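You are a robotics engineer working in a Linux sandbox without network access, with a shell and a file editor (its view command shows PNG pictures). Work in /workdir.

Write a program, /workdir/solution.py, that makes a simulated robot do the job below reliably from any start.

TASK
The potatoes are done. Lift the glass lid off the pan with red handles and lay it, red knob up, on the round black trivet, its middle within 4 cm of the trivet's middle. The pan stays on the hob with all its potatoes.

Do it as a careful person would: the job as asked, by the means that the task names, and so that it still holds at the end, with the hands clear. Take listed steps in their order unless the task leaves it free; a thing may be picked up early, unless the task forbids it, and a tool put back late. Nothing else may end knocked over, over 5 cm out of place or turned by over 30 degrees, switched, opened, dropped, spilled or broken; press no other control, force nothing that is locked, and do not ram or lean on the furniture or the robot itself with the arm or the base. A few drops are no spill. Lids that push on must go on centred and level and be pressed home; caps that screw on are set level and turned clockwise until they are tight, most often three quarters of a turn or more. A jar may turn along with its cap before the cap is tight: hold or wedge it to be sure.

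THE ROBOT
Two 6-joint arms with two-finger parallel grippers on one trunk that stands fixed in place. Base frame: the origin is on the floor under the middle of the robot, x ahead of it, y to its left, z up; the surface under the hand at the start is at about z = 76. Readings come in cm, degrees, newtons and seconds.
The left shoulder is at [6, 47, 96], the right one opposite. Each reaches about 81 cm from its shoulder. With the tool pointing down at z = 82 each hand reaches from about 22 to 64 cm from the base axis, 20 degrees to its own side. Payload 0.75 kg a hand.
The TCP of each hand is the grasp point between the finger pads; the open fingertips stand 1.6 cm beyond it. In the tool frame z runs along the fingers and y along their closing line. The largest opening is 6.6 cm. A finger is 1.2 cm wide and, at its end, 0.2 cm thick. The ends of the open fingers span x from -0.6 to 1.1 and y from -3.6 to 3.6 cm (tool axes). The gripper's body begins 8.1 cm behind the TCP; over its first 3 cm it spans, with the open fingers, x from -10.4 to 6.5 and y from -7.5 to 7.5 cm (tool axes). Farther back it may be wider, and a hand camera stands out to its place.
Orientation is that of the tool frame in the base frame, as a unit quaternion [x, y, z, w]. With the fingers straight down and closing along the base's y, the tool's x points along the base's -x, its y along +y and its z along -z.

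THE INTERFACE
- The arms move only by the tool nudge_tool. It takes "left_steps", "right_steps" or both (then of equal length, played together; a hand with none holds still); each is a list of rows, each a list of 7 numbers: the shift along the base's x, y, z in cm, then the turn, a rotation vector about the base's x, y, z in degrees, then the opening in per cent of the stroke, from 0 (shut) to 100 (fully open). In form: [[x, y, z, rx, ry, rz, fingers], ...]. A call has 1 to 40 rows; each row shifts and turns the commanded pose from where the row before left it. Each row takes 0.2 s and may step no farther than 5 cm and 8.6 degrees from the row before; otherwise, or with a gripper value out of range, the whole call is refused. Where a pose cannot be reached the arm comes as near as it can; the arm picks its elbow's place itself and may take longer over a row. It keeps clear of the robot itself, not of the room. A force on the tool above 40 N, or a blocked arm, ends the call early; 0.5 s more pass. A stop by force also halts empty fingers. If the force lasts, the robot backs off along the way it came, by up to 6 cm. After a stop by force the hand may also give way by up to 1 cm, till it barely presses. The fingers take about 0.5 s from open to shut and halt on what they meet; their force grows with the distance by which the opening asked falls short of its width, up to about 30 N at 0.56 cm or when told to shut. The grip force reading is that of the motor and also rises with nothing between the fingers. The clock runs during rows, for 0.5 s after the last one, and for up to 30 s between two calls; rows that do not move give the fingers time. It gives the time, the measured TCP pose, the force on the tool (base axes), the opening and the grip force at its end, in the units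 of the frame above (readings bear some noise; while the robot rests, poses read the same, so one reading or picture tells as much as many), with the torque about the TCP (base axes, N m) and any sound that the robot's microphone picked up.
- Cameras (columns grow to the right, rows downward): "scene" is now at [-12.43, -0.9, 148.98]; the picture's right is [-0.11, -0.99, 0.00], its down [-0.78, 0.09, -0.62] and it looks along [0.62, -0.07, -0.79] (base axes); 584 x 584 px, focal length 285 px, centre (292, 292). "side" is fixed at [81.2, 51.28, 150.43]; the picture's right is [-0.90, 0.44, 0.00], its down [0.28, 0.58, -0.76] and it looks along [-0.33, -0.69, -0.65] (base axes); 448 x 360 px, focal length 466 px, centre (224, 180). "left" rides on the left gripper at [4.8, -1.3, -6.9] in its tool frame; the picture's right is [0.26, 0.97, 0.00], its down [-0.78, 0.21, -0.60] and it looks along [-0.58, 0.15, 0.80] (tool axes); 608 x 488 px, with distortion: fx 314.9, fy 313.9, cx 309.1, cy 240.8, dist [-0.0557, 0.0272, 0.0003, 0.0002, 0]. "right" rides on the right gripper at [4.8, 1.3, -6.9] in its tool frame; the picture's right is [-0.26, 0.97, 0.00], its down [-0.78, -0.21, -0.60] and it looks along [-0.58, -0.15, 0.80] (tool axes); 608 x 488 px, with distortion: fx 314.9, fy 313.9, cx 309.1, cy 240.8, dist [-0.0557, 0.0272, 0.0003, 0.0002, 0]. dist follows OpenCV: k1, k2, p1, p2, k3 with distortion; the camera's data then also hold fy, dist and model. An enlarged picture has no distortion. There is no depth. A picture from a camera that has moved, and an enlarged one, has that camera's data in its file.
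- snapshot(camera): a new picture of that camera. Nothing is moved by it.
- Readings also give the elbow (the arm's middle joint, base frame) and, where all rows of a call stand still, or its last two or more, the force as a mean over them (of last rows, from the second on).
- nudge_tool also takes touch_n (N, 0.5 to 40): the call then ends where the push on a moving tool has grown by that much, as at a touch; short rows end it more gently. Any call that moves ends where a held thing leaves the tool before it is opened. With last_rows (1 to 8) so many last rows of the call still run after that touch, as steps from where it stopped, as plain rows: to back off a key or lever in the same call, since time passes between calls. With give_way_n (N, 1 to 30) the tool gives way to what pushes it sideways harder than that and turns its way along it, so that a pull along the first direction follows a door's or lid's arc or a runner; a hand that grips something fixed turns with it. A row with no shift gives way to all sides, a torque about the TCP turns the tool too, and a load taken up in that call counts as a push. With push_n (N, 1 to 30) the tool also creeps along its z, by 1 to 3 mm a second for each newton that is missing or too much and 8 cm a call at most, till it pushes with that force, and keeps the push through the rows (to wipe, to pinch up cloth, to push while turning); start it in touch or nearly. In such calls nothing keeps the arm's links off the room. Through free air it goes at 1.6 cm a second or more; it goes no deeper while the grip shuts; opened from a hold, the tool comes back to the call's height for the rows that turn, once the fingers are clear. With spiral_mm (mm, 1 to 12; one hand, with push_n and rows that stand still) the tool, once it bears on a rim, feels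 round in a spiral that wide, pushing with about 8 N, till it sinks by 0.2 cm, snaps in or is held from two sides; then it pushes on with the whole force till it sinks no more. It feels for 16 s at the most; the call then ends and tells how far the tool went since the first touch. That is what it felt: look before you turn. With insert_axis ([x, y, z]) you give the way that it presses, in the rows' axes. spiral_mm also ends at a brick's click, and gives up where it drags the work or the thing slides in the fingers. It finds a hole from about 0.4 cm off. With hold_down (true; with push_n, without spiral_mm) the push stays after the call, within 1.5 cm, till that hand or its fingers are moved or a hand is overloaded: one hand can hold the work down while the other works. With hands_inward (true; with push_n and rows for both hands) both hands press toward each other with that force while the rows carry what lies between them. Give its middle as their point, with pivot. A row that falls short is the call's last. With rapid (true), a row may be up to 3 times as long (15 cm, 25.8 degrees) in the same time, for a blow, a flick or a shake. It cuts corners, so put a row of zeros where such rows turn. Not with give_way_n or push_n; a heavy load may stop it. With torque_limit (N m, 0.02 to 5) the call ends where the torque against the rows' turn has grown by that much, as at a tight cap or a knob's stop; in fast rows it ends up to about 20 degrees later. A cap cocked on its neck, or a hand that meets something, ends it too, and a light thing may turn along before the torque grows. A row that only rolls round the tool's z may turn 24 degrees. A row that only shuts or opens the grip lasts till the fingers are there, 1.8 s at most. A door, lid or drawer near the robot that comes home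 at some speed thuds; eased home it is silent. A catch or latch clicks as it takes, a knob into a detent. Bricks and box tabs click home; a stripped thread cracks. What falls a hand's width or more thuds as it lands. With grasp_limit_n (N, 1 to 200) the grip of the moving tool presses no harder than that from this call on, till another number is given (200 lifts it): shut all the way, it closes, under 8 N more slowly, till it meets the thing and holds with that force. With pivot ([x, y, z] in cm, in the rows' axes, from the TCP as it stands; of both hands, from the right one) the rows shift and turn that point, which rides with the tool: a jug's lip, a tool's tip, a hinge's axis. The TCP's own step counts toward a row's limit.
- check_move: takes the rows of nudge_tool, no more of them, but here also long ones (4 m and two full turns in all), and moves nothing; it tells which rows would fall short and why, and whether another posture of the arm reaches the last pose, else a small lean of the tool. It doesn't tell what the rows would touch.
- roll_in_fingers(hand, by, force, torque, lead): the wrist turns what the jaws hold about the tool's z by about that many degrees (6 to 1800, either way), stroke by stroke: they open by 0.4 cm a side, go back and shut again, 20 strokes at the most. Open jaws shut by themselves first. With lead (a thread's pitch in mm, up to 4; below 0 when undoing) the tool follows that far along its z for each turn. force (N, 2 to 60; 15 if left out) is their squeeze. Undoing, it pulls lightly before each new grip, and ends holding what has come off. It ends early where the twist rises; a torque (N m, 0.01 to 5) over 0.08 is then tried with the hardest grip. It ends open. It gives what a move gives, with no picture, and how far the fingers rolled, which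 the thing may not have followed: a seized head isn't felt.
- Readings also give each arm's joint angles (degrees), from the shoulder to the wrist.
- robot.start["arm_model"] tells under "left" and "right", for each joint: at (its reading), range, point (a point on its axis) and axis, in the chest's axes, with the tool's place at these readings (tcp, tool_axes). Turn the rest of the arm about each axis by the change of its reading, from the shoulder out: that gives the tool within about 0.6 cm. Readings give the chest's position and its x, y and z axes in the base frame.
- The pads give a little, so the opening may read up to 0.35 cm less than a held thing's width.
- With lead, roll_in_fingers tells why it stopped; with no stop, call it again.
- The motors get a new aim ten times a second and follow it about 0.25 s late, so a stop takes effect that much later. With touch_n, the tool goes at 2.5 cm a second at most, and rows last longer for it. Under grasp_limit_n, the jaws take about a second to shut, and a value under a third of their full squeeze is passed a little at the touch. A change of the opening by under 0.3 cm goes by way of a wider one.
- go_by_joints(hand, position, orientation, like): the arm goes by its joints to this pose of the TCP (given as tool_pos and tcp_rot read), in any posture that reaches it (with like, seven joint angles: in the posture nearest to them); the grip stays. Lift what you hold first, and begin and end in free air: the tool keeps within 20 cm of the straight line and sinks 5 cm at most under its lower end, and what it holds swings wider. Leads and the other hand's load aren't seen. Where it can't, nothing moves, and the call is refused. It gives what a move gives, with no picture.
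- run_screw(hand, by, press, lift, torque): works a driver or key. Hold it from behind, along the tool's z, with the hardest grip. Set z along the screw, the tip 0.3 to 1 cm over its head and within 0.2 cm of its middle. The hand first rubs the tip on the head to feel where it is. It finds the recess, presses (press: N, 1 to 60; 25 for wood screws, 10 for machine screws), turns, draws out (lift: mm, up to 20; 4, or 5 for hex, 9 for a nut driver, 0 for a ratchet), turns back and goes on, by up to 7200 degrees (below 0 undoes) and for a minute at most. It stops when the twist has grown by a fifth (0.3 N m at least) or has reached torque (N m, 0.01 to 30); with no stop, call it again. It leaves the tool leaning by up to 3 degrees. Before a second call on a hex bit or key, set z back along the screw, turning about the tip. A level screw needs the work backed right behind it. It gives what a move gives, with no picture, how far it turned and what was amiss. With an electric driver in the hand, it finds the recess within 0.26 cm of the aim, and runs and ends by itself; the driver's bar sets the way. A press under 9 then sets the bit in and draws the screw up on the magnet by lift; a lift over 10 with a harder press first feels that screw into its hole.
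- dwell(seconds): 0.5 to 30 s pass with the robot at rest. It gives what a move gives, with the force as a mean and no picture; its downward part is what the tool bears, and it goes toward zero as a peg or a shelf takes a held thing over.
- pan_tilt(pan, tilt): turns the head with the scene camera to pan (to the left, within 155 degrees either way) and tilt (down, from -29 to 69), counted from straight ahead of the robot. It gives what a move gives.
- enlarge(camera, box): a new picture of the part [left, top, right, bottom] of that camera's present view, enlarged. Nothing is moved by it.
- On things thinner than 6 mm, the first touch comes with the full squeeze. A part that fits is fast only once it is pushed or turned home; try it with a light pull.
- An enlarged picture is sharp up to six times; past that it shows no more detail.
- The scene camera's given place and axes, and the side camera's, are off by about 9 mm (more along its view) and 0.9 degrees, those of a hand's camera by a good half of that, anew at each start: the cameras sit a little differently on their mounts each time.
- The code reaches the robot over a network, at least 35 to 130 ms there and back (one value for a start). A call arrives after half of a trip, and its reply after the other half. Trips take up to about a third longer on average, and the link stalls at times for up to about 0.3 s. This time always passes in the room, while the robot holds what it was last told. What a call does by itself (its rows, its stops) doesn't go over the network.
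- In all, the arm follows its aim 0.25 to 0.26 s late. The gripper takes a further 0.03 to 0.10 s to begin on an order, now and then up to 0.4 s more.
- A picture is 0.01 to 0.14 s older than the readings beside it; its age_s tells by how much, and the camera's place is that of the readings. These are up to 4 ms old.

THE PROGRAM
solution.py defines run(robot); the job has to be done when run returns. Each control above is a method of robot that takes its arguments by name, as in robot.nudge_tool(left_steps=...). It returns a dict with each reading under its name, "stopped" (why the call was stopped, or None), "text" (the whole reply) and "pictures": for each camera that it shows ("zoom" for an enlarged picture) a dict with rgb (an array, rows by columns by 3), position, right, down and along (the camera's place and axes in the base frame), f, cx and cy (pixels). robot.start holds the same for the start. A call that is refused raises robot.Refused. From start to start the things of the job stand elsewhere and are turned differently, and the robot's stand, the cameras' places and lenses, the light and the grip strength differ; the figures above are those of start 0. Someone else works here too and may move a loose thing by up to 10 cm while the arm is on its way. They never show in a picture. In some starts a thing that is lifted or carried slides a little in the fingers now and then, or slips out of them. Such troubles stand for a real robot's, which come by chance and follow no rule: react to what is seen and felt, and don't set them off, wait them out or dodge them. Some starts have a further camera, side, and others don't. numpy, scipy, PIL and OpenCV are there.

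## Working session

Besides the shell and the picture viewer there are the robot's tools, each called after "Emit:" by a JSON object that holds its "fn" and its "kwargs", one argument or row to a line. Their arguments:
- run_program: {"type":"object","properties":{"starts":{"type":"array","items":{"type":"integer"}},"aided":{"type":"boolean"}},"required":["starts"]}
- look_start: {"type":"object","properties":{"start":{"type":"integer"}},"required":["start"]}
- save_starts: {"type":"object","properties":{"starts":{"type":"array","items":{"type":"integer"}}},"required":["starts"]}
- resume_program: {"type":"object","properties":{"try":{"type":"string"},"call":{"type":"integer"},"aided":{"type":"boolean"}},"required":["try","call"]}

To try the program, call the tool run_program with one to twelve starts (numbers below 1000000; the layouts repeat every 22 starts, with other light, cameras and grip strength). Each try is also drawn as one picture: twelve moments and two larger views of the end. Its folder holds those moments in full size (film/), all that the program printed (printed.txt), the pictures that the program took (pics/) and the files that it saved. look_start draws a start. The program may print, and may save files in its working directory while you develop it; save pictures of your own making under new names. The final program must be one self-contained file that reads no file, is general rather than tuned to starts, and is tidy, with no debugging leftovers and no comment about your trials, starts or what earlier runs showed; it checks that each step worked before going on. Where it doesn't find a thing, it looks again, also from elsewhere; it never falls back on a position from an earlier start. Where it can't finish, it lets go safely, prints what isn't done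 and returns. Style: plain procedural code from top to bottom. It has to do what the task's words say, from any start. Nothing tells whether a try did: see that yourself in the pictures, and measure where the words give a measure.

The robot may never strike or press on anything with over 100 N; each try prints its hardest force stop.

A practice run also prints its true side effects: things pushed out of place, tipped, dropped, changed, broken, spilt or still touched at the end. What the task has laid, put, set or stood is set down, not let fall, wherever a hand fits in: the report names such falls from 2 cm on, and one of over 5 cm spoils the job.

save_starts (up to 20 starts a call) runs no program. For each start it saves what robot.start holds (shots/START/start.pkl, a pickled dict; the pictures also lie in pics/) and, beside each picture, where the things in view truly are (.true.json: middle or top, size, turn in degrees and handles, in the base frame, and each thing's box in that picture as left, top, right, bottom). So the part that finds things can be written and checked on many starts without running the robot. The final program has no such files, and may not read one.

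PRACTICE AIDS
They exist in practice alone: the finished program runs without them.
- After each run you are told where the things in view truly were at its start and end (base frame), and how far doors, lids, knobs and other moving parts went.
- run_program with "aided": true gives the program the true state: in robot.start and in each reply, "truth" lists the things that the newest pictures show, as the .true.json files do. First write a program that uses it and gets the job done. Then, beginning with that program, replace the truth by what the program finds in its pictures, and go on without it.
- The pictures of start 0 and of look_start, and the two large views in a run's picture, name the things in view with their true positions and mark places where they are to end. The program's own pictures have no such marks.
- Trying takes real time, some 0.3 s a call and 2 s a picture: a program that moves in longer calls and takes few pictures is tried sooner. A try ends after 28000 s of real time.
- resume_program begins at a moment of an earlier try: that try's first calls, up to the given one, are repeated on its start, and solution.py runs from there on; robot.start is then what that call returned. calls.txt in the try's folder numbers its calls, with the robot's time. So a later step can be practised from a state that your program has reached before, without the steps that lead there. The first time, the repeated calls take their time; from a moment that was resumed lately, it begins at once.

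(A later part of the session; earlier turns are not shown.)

```bash
cd /workdir; cat > main.py <<'E'
"""Lift the glass lid off the pan by its knob and lay it on the trivet. Lengths in cm, base frame."""
import cv2
import numpy as np
from scipy import ndimage
from scipy.optimize import least_squares
from scipy.spatial.transform import Rotation

UP = np.array([0.0, 0.0, 1.0])
TABLE_Z = 76.0

# The things. Heights on the lid count from the middle of the knob's head.
TRIVET_RADIUS = 9.0
TRIVET_RING_Z = TABLE_Z + 1.4
HOB_SIDE_Z = TABLE_Z + 3.5
LID_RADIUS = 12.55
LID_RIM_BELOW_HEAD = 5.6
LID_FOOT_BELOW_HEAD = 6.3
LAID_HEAD_Z = TABLE_Z + LID_FOOT_BELOW_HEAD + 0.3
KNOB_RADIUS = 2.56
KNOB_PROFILE = [(2.05, -2.8), (2.02, -2.5), (1.17, -2.05), (1.15, -1.25), (1.28, -1.0),
                (2.5, -0.32), (2.56, 0.05), (2.37, 0.38), (1.35, 0.8)]

# The robot. Finger points and the grip point are in the tool frame.
SHOULDER = {"left": np.array([6.0, 47.0, 96.0]), "right": np.array([6.0, -47.0, 96.0])}
ARM_LENGTH = 60.6
HAND_LENGTH = 20.0
DECK_EDGE_X = 17.5
DECK_Z = 83.4
FINGER_TIPS = np.array([[0.7, -3.3, 1.6], [0.7, 3.3, 1.6]])
FINGER_ROOTS = np.array([[0.7, -3.8, -1.5], [0.7, 3.8, -1.5]])
GRIP_POINT = np.array([0.15, 0.0, 0.2])
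HEAD_TILT = 50
ATTEMPTS = 5


# ---------------------------------------------------------------- camera geometry

def unit(v):
    return v / np.linalg.norm(v, axis=-1, keepdims=True)


def level_distance(a, b):
    return np.linalg.norm((a - b)[..., :2], axis=-1)


def camera_axes(pic):
    return np.array([pic["right"], pic["down"], pic["along"]], float)


def lens(pic):
    matrix = np.array([[pic["f"], 0, pic["cx"]], [0, pic.get("fy", pic["f"]), pic["cy"]], [0, 0, 1]], float)
    return matrix, np.array(pic.get("dist", np.zeros(5)), float)


def project(pic, points):
    local = (points.reshape(-1, 3) - pic["position"]) @ camera_axes(pic).T
    matrix, (k1, k2, _, _, k3) = lens(pic)
    flat = local[:, :2] / np.maximum(local[:, 2:], 1e-3)
    r2 = np.minimum((flat ** 2).sum(1, keepdims=True), 4.0)
    flat = flat * (1 + r2 * (k1 + r2 * (k2 + r2 * k3)))
    return (flat * np.diag(matrix)[:2] + matrix[:2, 2]).reshape(points.shape[:-1] + (2,))


def rays(pic, pixels):
    flat = cv2.undistortPoints(np.asarray(pixels, float).reshape(-1, 1, 2), *lens(pic))[:, 0]
    return unit(np.c_[flat, np.ones(len(flat))] @ camera_axes(pic))


def at_height(pic, point, height):
    """The point at that height which the camera sees in the same direction."""
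    sight = point - pic["position"]
    return pic["position"] + sight * (height - pic["position"][2]) / sight[2]


def colours_at(pic, points):
    """Colours of a 2-D array of points; white where they lie outside the picture."""
    pixels = np.clip(project(pic, points), -9, 9999).astype(np.float32)
    return cv2.remap(pic["rgb"].astype(np.float32), pixels[..., 0], pixels[..., 1], cv2.INTER_LINEAR,
                     borderValue=(255, 255, 255))


def snapshot(robot, camera):
    return robot.snapshot(camera=camera)["pictures"][camera]


def close_up(robot, camera, pic, point, reach):
    """A new, enlarged picture of what lies within reach of the point; pic is the camera's present view."""
    size = np.array(pic["rgb"].shape[1::-1])
    half = np.clip(reach * pic["f"] / np.linalg.norm(point - pic["position"]), 30, size.min() / 2 - 1)
    middle = np.clip(project(pic, point), half, size - 1 - half)
    box = [int(v) for v in np.r_[middle - half, middle + half]]
    return robot.enlarge(camera=camera, box=box)["pictures"]["zoom"]


# ---------------------------------------------------------------- finding the knob

def knob_distance_field(cell=0.025, half=8.0):
    """Signed distance from the knob's surface as a function of radius and height."""
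    section = np.array(KNOB_PROFILE + [(-r, h) for r, h in reversed(KNOB_PROFILE)])
    solid = np.zeros((int(2 * half / cell),) * 2, np.uint8)
    cv2.fillPoly(solid, [np.round((section + half) / cell).astype(np.int32)], 1)
    field = (ndimage.distance_transform_edt(1 - solid) - ndimage.distance_transform_edt(solid)) * cell
    return lambda r, h: ndimage.map_coordinates(field, [(h + half) / cell, (r + half) / cell], order=1, mode="nearest")


KNOB_DISTANCE = knob_distance_field()


def red_outlines(pic):
    r, g, b = cv2.split(cv2.GaussianBlur(pic["rgb"].astype(np.float32), (0, 0), 0.6))
    mask = ((r - 2 * g + b) / (r + 12) > 0.47).astype(np.uint8)
    outlines = cv2.findContours(mask, cv2.RETR_EXTERNAL, cv2.CHAIN_APPROX_NONE)[0]
    return [o[:, 0] for o in outlines if cv2.contourArea(o) > 25]


def rough_head(pic, outline):
    """Where the knob's head would be if this outline were the knob's."""
    edge = rays(pic, outline)
    sight = unit(edge.mean(0))
    distance = 2 * KNOB_RADIUS / np.ptp(edge @ unit(np.cross(sight, UP)))
    return pic["position"] + distance * sight + 0.7 * UP


def fit_knob(pic, outline, guess):
    """Place and tilt the knob's shape so that the rays through the outline graze it."""
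    eye = pic["position"]
    edge = rays(pic, outline[np.linspace(0, len(outline) - 1, 120).astype(int)])
    distance = np.linalg.norm(guess - eye)
    pixel = distance / pic["f"]
    along = np.linspace(-3.6, 3.6, 61)

    def gaps(x):
        axis = unit(np.r_[x[3:], 1.0])
        points = eye - x[:3] + edge[:, None] * ((edge @ (x[:3] - axis - eye))[:, None] + along)[..., None]
        height = points @ axis
        radius = np.sqrt(np.maximum((points ** 2).sum(-1) - height ** 2, 0))
        return KNOB_DISTANCE(radius, height).min(1) + 0.9 * pixel

    x = np.r_[guess, 0.0, 0.0]
    for scale in (0.3, 0.06):
        x = least_squares(lambda v: np.r_[gaps(v), 0.3 * v[3:]], x, loss="cauchy", f_scale=scale,
                          x_scale=[1, 1, 1, 0.3, 0.3], max_nfev=40).x
    plausible = abs(np.linalg.norm(x[:3] - eye) / distance - 1) < 0.3
    match = np.mean(np.abs(gaps(x)) < 0.1 + 0.7 * pixel) if plausible else 0.0
    return {"head": x[:3], "axis": unit(np.r_[x[3:], 1.0]), "match": match}


def knob_near(pic, expected, within, least_match):
    """The best fit of the knob to the red shapes around the expected place, or None."""
    fits = []
    for outline in red_outlines(pic):
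        guess = rough_head(pic, outline)
        if np.linalg.norm(guess - expected) < within + 2:
            fits.append(fit_knob(pic, outline, guess))
        if cv2.pointPolygonTest(outline, tuple(project(pic, expected).tolist()), False) > 0:
            fits.append(fit_knob(pic, outline, expected))
    debug("knob fits", [(f["head"], f["axis"], round(f["match"], 2)) for f in fits])
    fits = [f for f in fits if f["match"] >= least_match and np.linalg.norm(f["head"] - expected) < within]
    return max(fits, key=lambda f: f["match"], default=None)


def find_knob(robot, camera, pic):
    """Enlarge each red shape that has about the knob's size, until one has its outline too."""
    outlines = sorted(red_outlines(pic), key=lambda o: -cv2.contourArea(o) / cv2.arcLength(o, True) ** 2)
    guesses = [rough_head(pic, o) for o in outlines]
    for guess in [g for g in guesses if TABLE_Z - 18 < g[2] < TABLE_Z + 36][:6]:
        knob = knob_near(close_up(robot, camera, pic, guess, 14), guess, 30, 0.8)
        if knob and TABLE_Z < knob["head"][2] < TABLE_Z + 28:
            return dict(knob, eye=pic["position"])
    return None


# ---------------------------------------------------------------- finding the trivet and its surroundings

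def wood_and_iron(colours):
    """How much each colour looks like the table's wood, and like a dark grey thing (0 to 1)."""
    r, g, b = np.moveaxis(colours, -1, 0)
    warmth = (r - b) / (r + 8)
    wood = np.clip((warmth - 0.17) / 0.2, 0, 1) * np.clip((0.8 - g / (r + 1)) / 0.1, 0, 1)
    iron = np.clip((0.37 - warmth) / 0.2, 0, 1) * np.clip((170 - g) / 40, 0, 1)
    return wood, iron


def level_grid(height, cell):
    x, y = np.meshgrid(np.arange(10, 95, cell), np.arange(-80, 80, cell), indexing="ij")
    return np.dstack([x, y, np.full_like(x, height)])


def compass(count):
    angles = np.linspace(0, 2 * np.pi, count, endpoint=False)
    return np.c_[np.cos(angles), np.sin(angles), np.zeros(count)]


def fit_ring(pic, middle, radius, dark):
    """Fit a level circle to a ring's outer edge against the wood; also give the share of it that was seen."""
    ways = compass(180)
    for width in (2.4, 1.2):
        points = middle + ways[:, None] * np.arange(radius - width, radius + width + 0.5, 0.05)[:, None]
        wood, iron = wood_and_iron(colours_at(pic, points))
        step = (ndimage.uniform_filter1d(iron if dark else 1 - wood, 11, axis=1, origin=5)
                + ndimage.uniform_filter1d(wood, 15, axis=1, origin=-7))
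        edge = points[np.arange(len(ways)), step.argmax(1)][step.max(1) > 1.5]
        if len(edge) < 25:
            return middle, 0.0
        fit = least_squares(lambda c: np.linalg.norm(edge[:, :2] - c, axis=1) - radius, middle[:2],
                            loss="cauchy", f_scale=0.2)
        middle = np.r_[fit.x, middle[2]]
    return middle, np.sum(np.abs(fit.fun) < 0.35) / len(ways)


def spot_trivet(pic, cell=0.4):
    """The middle of the best dark ring of the trivet's size with wood around it, or None."""
    grid = level_grid(TRIVET_RING_Z, cell)
    wood, iron = wood_and_iron(colours_at(pic, grid))
    score = np.zeros_like(wood)
    ways = compass(48)[:, :2]
    for way in ways:
        ring = np.roll(iron, np.round(-way * (TRIVET_RADIUS - 0.6) / cell).astype(int), (0, 1))
        around = np.roll(wood, np.round(-way * (TRIVET_RADIUS + 1.0) / cell).astype(int), (0, 1))
        score += np.minimum(ring, around) / len(ways)
    middle, seen = fit_ring(pic, grid[np.unravel_index(score.argmax(), score.shape)], TRIVET_RADIUS, True)
    debug("trivet", middle, round(float(score.max()), 2), round(seen, 2))
    return middle if score.max() > 0.3 and seen > 0.3 else None


def find_trivet(robot, camera, pic):
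    rough = spot_trivet(pic)
    return None if rough is None else spot_trivet(close_up(robot, camera, pic, rough, 20))


def surroundings(pic, pan, trivet, cell=0.4):
    """The two things the lid must pass on its way down: the edge of the robot's deck, and the hob."""
    x, y = np.meshgrid(np.arange(DECK_EDGE_X - 4.5, DECK_EDGE_X + 4.5, 0.1), trivet[1] + np.arange(-18.0, 19.0))
    strip = colours_at(pic, np.dstack([x, y, np.full_like(x, DECK_Z)]))
    unlike_deck = np.linalg.norm(strip - strip[:, :3].mean(1, keepdims=True), axis=2)
    half_way = np.maximum(unlike_deck.max(1, keepdims=True) / 2, 12)
    deck_x = np.median(x[0, np.argmax(unlike_deck > half_way, axis=1)])

    grid = level_grid(HOB_SIDE_Z, cell)
    dark = wood_and_iron(colours_at(pic, grid))[1] > 0.5
    dark &= level_distance(grid, at_height(pic, trivet, HOB_SIDE_Z)) > TRIVET_RADIUS + 1.5
    labels = ndimage.label(ndimage.binary_opening(dark, iterations=2))[0]
    hob = np.isin(labels, labels[level_distance(grid, pan) < 20]) & (labels > 0)
    return {"deck_x": deck_x, "hob": grid[hob & ~ndimage.binary_erosion(hob)]}


def landing_spot(trivet, around, clearance):
    """The place nearest to the trivet's middle at which the wider lid keeps clear of the deck and the hob."""
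    offsets = (compass(24)[:, None] * np.arange(0, 2.71, 0.15)[:, None]).reshape(-1, 3)
    spots = trivet + offsets
    room = spots[:, 0] - around["deck_x"]
    if len(around["hob"]):
        room = np.minimum(room, level_distance(spots[:, None], around["hob"]).min(1))
    best = np.argmax(np.minimum(room - LID_RADIUS, clearance) - 0.3 * np.linalg.norm(offsets, axis=1))
    debug("spot offset", offsets[best], "room", room[best] - LID_RADIUS)
    return spots[best]


# ---------------------------------------------------------------- moving an arm

def reading(arm, name):
    return arm["now"][arm["hand"] + "_" + name]


def position(arm):
    return np.array(reading(arm, "tool_pos"))


def orientation(arm):
    return Rotation.from_quat(reading(arm, "tcp_rot"))


def heading(hand, points):
    """The tool's level direction at these points.

    It is swung inward from the arm's plane: the wrist then never passes through its straight, singular
    pose, and stays away from the shoulder where the point is near.
    """
    out = points - SHOULDER[hand]
    swing = np.interp(np.hypot(out[..., 0], out[..., 1]), [28, 40, 52, 68, 78], [72, 55, 35, 15, 8])
    angle = np.arctan2(out[..., 1], out[..., 0]) - np.sign(SHOULDER[hand][1]) * np.radians(swing)
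    return Rotation.from_rotvec(angle[..., None] * UP)


def tilted(pitch, roll=0.0):
    """The tool's turn from its heading, with the fingers pointing pitch degrees below the level."""
    return Rotation.from_euler("YZ", [90 + pitch, roll], degrees=True)


def stretch(hand, points, rotations):
    """The distance from the shoulder to the wrist."""
    return np.linalg.norm(points - HAND_LENGTH * rotations.apply(UP) - SHOULDER[hand], axis=-1)


def play(robot, arm, rows):
    """Run rows of shifts and turns with the present opening; False if they were cut short."""
    for first in range(0, len(rows), 40):
        steps = [[*map(float, row), arm["opening"]] for row in rows[first:first + 40]]
        arm["now"] = robot.nudge_tool(**{arm["hand"] + "_steps": steps})
        debug_arm(arm, np.sum(rows, 0))
        if arm["now"]["stopped"] or arm["hand"] + " hand out of reach" in arm["now"]["text"]:
            return False
    return True


def move(robot, arm, goal, pace=3.0):
    """Go straight to the goal, ending in the arm's tilt; pace is in cm a row.

    The elbow is slowed as it straightens, because there its friction reads as a large force on the tool.
    """
    hand, start = arm["hand"], position(arm)
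    tilt = heading(hand, start).inv() * orientation(arm)
    turn = (arm["tilt"] * tilt.inv()).as_rotvec()

    def poses(shares):
        points = start + shares[:, None] * (goal - start)
        return points, heading(hand, points) * Rotation.from_rotvec(shares[:, None] * turn) * tilt

    shares = np.linspace(0, 1, 201)
    points, rotations = poses(shares)
    bend = np.degrees(2 * np.arccos(np.minimum(stretch(hand, points, rotations) / ARM_LENGTH, 0.999)))
    effort = np.max([np.linalg.norm(np.diff(points, axis=0), axis=1) / pace,
                     np.degrees((rotations[1:] * rotations[:-1].inv()).magnitude()) / 5.5,
                     np.abs(np.diff(bend)) / np.maximum(bend[1:] / 22, 1.0)], axis=0)
    effort = np.r_[0, np.cumsum(effort + 1e-6)]
    time = np.linspace(0, 1, int(1.2 * effort[-1]) + 3)
    eased = time - 0.5 * np.sin(2 * np.pi * time) / (2 * np.pi)
    points, rotations = poses(np.interp(eased * effort[-1], effort, shares))
    turns = (rotations[1:] * rotations[:-1].inv()).as_rotvec(degrees=True)
    return play(robot, arm, np.c_[np.diff(points, axis=0), turns])


def settle(robot, arm, goal, tolerance, pace):
    """Move, and make up for what the soft joints fall short."""
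    for _ in range(4):
        if not move(robot, arm, goal, pace):
            return False
        if np.linalg.norm(position(arm) - goal) < tolerance:
            break
    return True


def set_fingers(robot, arm, opening):
    arm["opening"] = opening
    play(robot, arm, np.zeros((4, 6)))


def rise(robot, arm, height):
    """Raise the tool by that much without stretching the arm where it is nearly straight."""
    hand, start = arm["hand"], position(arm)
    goal = start + height * UP
    limit = max(stretch(hand, start, orientation(arm)), 56.0)
    inward = unit((SHOULDER[hand] - start) * [1, 1, 0])
    for _ in range(3):
        goal = goal + inward * max(stretch(hand, goal, heading(hand, goal) * arm["tilt"]) - limit, 0)
    for _ in range(5):
        move(robot, arm, goal, 0.8)
        if position(arm)[2] > goal[2] - 0.7:
            return True
    return False


def park(robot, arm):
    """Take the hand up and to its own side, out of the head camera's view."""
    arm["tilt"] = tilted(90)
    goal = np.array([32.0, 58.0 * np.sign(SHOULDER[arm["hand"]][1]), TABLE_Z + 30])
    return any(move(robot, arm, goal, 3.5) for _ in range(2))


# ---------------------------------------------------------------- the hand's camera

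def camera_shift(arm, pic):
    """How far the hand's camera sits off its given place (camera axes), judged by the open fingertips."""
    brightness = cv2.GaussianBlur(pic["rgb"].max(2).astype(np.float32), (0, 0), 0.7)
    tips = position(arm) + orientation(arm).apply(FINGER_TIPS)
    roots = position(arm) + orientation(arm).apply(FINGER_ROOTS)
    seen = []
    for tip, root in zip(project(pic, tips), project(pic, roots)):
        left, top = np.round(tip - 70).astype(int)
        patch = brightness[top:top + 140, left:left + 140]
        labels = ndimage.label(ndimage.binary_opening(patch < 0.72 * np.percentile(patch, 80)))[0]
        rooted = labels[-1][labels[-1] > 0]
        if not len(rooted):
            return None
        finger = np.argwhere(labels == np.bincount(rooted).argmax())[:, ::-1] + [left, top]
        way = unit(tip - root)
        seen.append(finger[np.argsort(finger @ way)[-3:]].mean(0) + 1.5 * way)
    fit = least_squares(lambda shift: (project(pic, tips - shift) - seen).ravel(), np.zeros(3))
    debug("calibration", np.array(seen).ravel(), orientation(arm).inv().apply(fit.x), fit.fun)
    if np.abs(fit.fun).max() > 4 or np.linalg.norm(fit.x) > 2.2:
        return None
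    return camera_axes(pic) @ fit.x


def knob_from_hand(robot, arm, expected, within):
    pic = snapshot(robot, arm["hand"])
    pic = dict(pic, position=pic["position"] + arm["camera_shift"] @ camera_axes(pic))
    knob = knob_near(pic, expected, within, 0.55)
    if knob:
        knob["in_tool"] = orientation(arm).inv().apply(knob["head"] - position(arm))
        debug("in tool", knob["in_tool"], orientation(arm).inv().apply(knob["axis"]))
    return knob


def held_knob(robot, arm):
    """The knob as the hand's camera sees it, if the fingers hold it; else None."""
    if not 3.6 < reading(arm, "grip_width") < 5.6:
        return None
    return knob_from_hand(robot, arm, position(arm) + orientation(arm).apply(GRIP_POINT), 2.5)


# ---------------------------------------------------------------- the steps of the job

def views(robot, arms):
    """Ever more pictures to search in: straight ahead, to both sides, from the side camera, from the hands."""
    for pan in (0, 35, -35):
        robot.pan_tilt(pan=pan, tilt=HEAD_TILT)
        yield "scene", snapshot(robot, "scene")
    if "side" in robot.start["pictures"]:
        yield "side", snapshot(robot, "side")
    for hand, arm in arms.items():
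        arm["tilt"] = tilted(75)
        move(robot, arm, np.array([30.0, 22.0 * np.sign(SHOULDER[hand][1]), TABLE_Z + 42]))
        yield hand, snapshot(robot, hand)


def survey(robot, arms):
    """Find the knob and the trivet; end with the hands parked and the head looking ahead."""
    knob = trivet = None
    for count, (camera, pic) in enumerate(views(robot, arms)):
        if knob is None:
            knob = find_knob(robot, camera, pic)
        if trivet is None:
            trivet = find_trivet(robot, camera, pic)
        if camera in arms:
            park(robot, arms[camera])
        if knob is not None and trivet is not None:
            break
    if count:
        robot.pan_tilt(pan=0, tilt=HEAD_TILT)
    return knob, trivet


def lid_is_laid(knob, trivet):
    head = at_height({"position": knob["eye"]}, knob["head"], LAID_HEAD_Z)
    debug("laid?", knob["head"], head - trivet, knob["axis"])
    return (abs(knob["head"][2] - LAID_HEAD_Z) < 3.5 and knob["axis"][2] > np.cos(np.radians(11))
            and level_distance(head, trivet) < 3.5)


def grip_pitch(hand, head):
    """As steep as leaves the elbow well bent, but steep enough to keep the hand's camera above the lid."""
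    return next((p for p in range(40, 20, -1) if stretch(hand, head, heading(hand, head) * tilted(p)) < 57), 20)


def grip_knob(robot, arm, head):
    """Bring the fingers round the knob's head, steering by the hand's camera, and shut them."""
    hand = arm["hand"]
    lookout = head - 14 * heading(hand, head).apply([1, 0, 0])
    lookout[2] = max(head[2] + 7, TABLE_Z + 26)
    for pitch in (20, 12, 28):
        arm["tilt"] = tilted(pitch)
        if not move(robot, arm, lookout):
            return None
        if arm["camera_shift"] is None:
            arm["camera_shift"] = camera_shift(arm, snapshot(robot, hand))
        if arm["camera_shift"] is not None:
            break
    else:
        return None
    if lookout[2] - head[2] > 10:
        arm["tilt"] = tilted(45)
        if not move(robot, arm, lookout - (lookout[2] - head[2] - 10) * UP):
            return None

    knob = knob_from_hand(robot, arm, head, 13)
    for gap in (8.0, 4.5, 2.0, 0.0):
        if knob is None:
            return None
        if np.linalg.norm(knob["head"] - head) > 2.5 and gap < 8:
            return None
        head = knob["head"]
        if gap > 4:
            pitch = grip_pitch(hand, head)
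            axis = (heading(hand, head) * tilted(pitch)).inv().apply(knob["axis"])
            arm["tilt"] = tilted(pitch, np.clip(np.degrees(np.arctan2(-axis[1], -axis[0])), -15, 15))
        rotation = heading(hand, head) * arm["tilt"]
        goal = head - rotation.apply(GRIP_POINT + gap * UP) + 0.12 * gap * UP
        debug("pitch", pitch, "stretch", stretch(hand, goal, rotation))
        if not move(robot, arm, goal, 1.0):
            return None
        knob = knob_from_hand(robot, arm, head, 13)
    if knob is None or np.any(np.abs(knob["in_tool"] - GRIP_POINT) > [0.55, 0.6, 0.8]):
        return None
    set_fingers(robot, arm, 0)
    return held_knob(robot, arm)


def carry(robot, arm, spot):
    """Lift the lid clear of what it lies on and bring it over the spot; give the knob if it is still held."""
    start = position(arm)
    hover_z = DECK_Z + LID_FOOT_BELOW_HEAD + 3.0
    height = max(start[2] + 5.0, hover_z)
    over = np.r_[spot[:2], height]
    for _ in range(3):
        if not rise(robot, arm, height - position(arm)[2]) or not held_knob(robot, arm):
            return None
        if move(robot, arm, over, 2.0):
            settle(robot, arm, np.r_[spot[:2], hover_z], 0.8, 1.5)
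            return held_knob(robot, arm)
    return None


def aim(robot, arm, knob, trivet, around, clearance):
    """Line the hovering lid up with the trivet, both seen in one picture. Give the tool's place, or None."""
    scene = snapshot(robot, "scene")
    for _ in range(4):
        pic = close_up(robot, "scene", scene, (trivet + knob["head"]) / 2, 27)
        rim_read = knob["head"] - LID_RIM_BELOW_HEAD * knob["axis"]
        rim, seen = fit_ring(pic, rim_read, LID_RADIUS, False)
        debug("rim", rim, rim - rim_read, seen)
        found = spot_trivet(pic)
        if found is None:
            return None
        trivet = found
        shift = (landing_spot(trivet, around, clearance) - (rim if seen > 0.2 else rim_read)) * [1, 1, 0]
        goal = position(arm) + shift
        debug("shift", shift)
        if np.linalg.norm(shift) < 0.5:
            break
        settle(robot, arm, goal, 0.3, 1.0)
        knob = held_knob(robot, arm)
        if knob is None:
            return None
    return goal


def lower(robot, arm, goal, head_z):
    """Lower the lid over the goal till it bears, about where its head is at head_z, and ease the push."""
    knob = held_knob(robot, arm)
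    rest = head_z + (position(arm)[2] - knob["head"][2] if knob else 0.0)
    shortfall, moving = 0.0, False
    for _ in range(24):
        before = position(arm)
        step = 1.2 if before[2] > rest + 2.6 else 0.6
        sideways = np.clip(0.7 * (goal - before)[:2], -0.5, 0.5) if shortfall < 0.3 else [0, 0]
        if not play(robot, arm, [[*np.r_[sideways, -step] / 2, 0, 0, 0]] * 2):
            break
        sunk = before[2] - position(arm)[2]
        moving = moving or sunk > 0.6 * step
        shortfall = max(shortfall + step - sunk - 0.1, 0.0) if moving else 0.0
        debug("lower", round(position(arm)[2] - rest, 2), "sunk", round(sunk, 2), "short", round(shortfall, 2))
        if shortfall > 0.8 or position(arm)[2] < rest - 1.2:
            break
    play(robot, arm, [[0, 0, shortfall / 2, 0, 0, 0]] * 2)
    return position(arm)[2] - rest


def let_go(robot, arm):
    """Open the fingers, leave the knob upward and park."""
    set_fingers(robot, arm, 100)
    rise(robot, arm, 5.0)
    back = position(arm) - 5 * heading(arm["hand"], position(arm)).apply([1, 0, 0])
    move(robot, arm, np.r_[back[:2], max(back[2] + 2, TABLE_Z + 24)], 2.0)
    park(robot, arm)


def run(robot):
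    arms = {hand: {"hand": hand, "now": robot.start, "opening": 100, "camera_shift": None} for hand in SHOULDER}
    for arm in arms.values():
        park(robot, arm)
    around = None
    for attempt in range(ATTEMPTS + 1):
        knob, trivet = survey(robot, arms)
        if knob is None or trivet is None:
            print("Not done: the", "lid" if knob is None else "trivet", "was not found.")
            return
        if lid_is_laid(knob, trivet):
            print("Done: the lid lies on the trivet.")
            return
        if attempt == ATTEMPTS:
            break
        if around is None:
            around = surroundings(snapshot(robot, "scene"), knob["head"], trivet)
            debug("deck", around["deck_x"], "hob", level_distance(around["hob"], trivet).min() if len(around["hob"]) else None)
        arm = arms[min(arms, key=lambda h: level_distance(np.array([knob["head"], trivet]), SHOULDER[h]).max())]
        knob = grip_knob(robot, arm, knob["head"])
        if knob:
            knob = carry(robot, arm, landing_spot(trivet, around, 1.1))
        if knob:
            goal = aim(robot, arm, knob, trivet, around, 1.1)
            if goal is not None:
                lower(robot, arm, goal, LAID_HEAD_Z)
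                held_knob(robot, arm)
        let_go(robot, arm)
    print("Not done: the lid does not lie on the trivet.")
E
cat > dbg.py <<'E'


np.set_printoptions(precision=2, suppress=True, linewidth=250)
def debug(*a): print("     ", *a)
def debug_arm(arm, d):
    n, h = arm["now"], arm["hand"]
    e = [l for l in n["text"].split("\n") if not l.startswith(("left_", "right_", "left joints", "right joints", "chest", "head", "clock", "stops so"))]
    t = [(x["name"][:6], x["centre"], x["tilt"]) for x in n.get("truth", []) if x["name"] in ("glass pan lid", "trivet")]
    print(f"{n['clock']:.1f} {h[0]} by", d[:3], "at", n[h + "_tool_pos"], "F", n[h + "_wrist_force"], "w", n[h + "_grip_width"], n[h + "_finger_force"], "q", np.round(n[h + "_joint angles"]).astype(int)[[0,1,3,4,5,6]], t, "!!" if e or n["stopped"] else "", n["stopped"] or "", e or "")
E
cat main.py dbg.py > solution.py; python3 -c "import solution"
cat > mk.sh <<'E'
# development build: the log goes to a file, only the verdict is printed
cat main.py dbg.py > solution.py
cat >> solution.py <<'X'
import builtins
LOG = []
def print(*a):
    LOG.append(" ".join(map(str, a)))
    if LOG[-1].startswith(("Done", "Not")) or "!!" in LOG[-1]: builtins.print(LOG[-1][:8], LOG[-1].split("!!")[-1][:200])
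_run = run
def run(robot):
    try: _run(robot)
    finally: open("log.txt", "w").write("\n".join(LOG) + "\n")
X
E
sh mk.sh
```

```text
(no output)
```

Emit:
{"fn": "run_program", "kwargs": {
  "starts": [0],
  "aided": true
}}

```text
start 0: the program ran to its end; ended at 234 s after 141 calls; force stops 13, the hardest at 40 N; side effects: none; picture: runs/007_start0/film.png
truly, at the start (base frame, cm): glass pan lid middle [69.7, -9.7, 93.0], turned -90.0 degrees; trivet middle [29.5, -0.1, 76.9], turned -97.0 degrees; hob power key middle [51.3, -19.3, 82.2], slid to -0.0 (shut 0.0, open 0.2); more heat key middle [51.4, -11.0, 82.2], slid to -0.0 (shut 0.0, open 0.2); less heat key middle [51.5, 0.0, 82.2], slid to -0.0 (shut 0.0, open 0.2); induction hob middle [65.0, -9.9, 79.1], turned -90.0 degrees; two-handled pan middle [69.7, -9.7, 86.2], turned -107.0 degrees; teaspoon middle [65.5, -39.0, 76.7], turned -6.0 degrees; clear water bottle middle [77.2, -32.2, 88.1], turned -90.0 degrees
truly, at the end (base frame, cm): glass pan lid middle [65.9, -11.4, 93.0], turned -87.0 degrees; trivet middle [29.5, -0.1, 76.9], turned -97.0 degrees; skimmer middle [51.5, -56.0, 76.9], turned 88.0 degrees; serving plate middle [60.0, 52.3, 77.2], turned -90.0 degrees
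truly, parts that move: hob power key slides from 0 (shut) to 2 (open) mm: -0 at the start, -0 to -0 on the way, -0 at the end; more heat key slides from 0 (shut) to 2 (open) mm: -0 at the start, -0 to -0 on the way, -0 at the end; less heat key slides from 0 (shut) to 2 (open) mm: -0 at the start, -0 to -0 on the way, -0 at the end
imit at 40 N (the readings are from after the stop); the commanded pose is now the measured one ['stopped in row 4 (right hand): the f
77.3 r b  stopped in row 9 (right hand): the force on the tool passed its limit at 40 N (the readings are from after the stop); the commanded pose is now the measured one ['stopped in row 9 (right hand): the f
80.2 r b  stopped in row 3 (right hand): the force on the tool passed its limit at 40 N (the readings are from after the stop); the commanded pose is now the measured one ['stopped in row 3 (right hand): the f
121.4 r   stopped in row 9 (right hand): the force on the tool passed its limit at 40 N (the readings are from after the stop); the commanded pose is now the measured one ['stopped in row 9 (right hand): the f
123.7 r   stopped in row 7 (right hand): the force on the tool passed its limit at 40 N (the readings are from after the stop); the commanded pose is now the measured one ['stopped in row 7 (right hand): the f
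128.2 r   stopped in row 8 (right hand): the force on the tool passed its limit at 40 N (the readings are from after the stop); the commanded pose is now the measured one ['stopped in row 8 (right hand): the f
166.8 r   stopped in row 9 (right hand): the force on the tool passed its limit at 40 N (the readings are from after the stop); the commanded pose is now the measured one ['stopped in row 9 (right hand): the f
169.4 r   stopped in row 8 (right hand): the force on the tool passed its limit at 40 N (the readings are from after the stop); the commanded pose is now the measured one ['stopped in row 8 (right hand): the f
173.7 r   stopped in row 8 (right hand): the force on the tool passed its limit at 40 N (the readings are from after the stop); the commanded pose is now the measured one ['stopped in row 8 (right hand): the f
212.4 r   stopped in row 9 (right hand): the force on the tool passed its limit at 40 N (the readings are from after the stop); the commanded pose is now the measured one ['stopped in row 9 (right hand): the f
214.5 r   stopped in row 7 (right hand): the force on the tool passed its limit at 40 N (the readings are from after the stop); the commanded pose is now the measured one ['stopped in row 7 (right hand): the f
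218.0 r   stopped in row 4 (right hand): the force on the tool passed its limit at 40 N (the readings are from after the stop); the commanded pose is now the measured one ['stopped in row 4 (right hand): the f
Not done Not done: the lid does not lie on the trivet.
```

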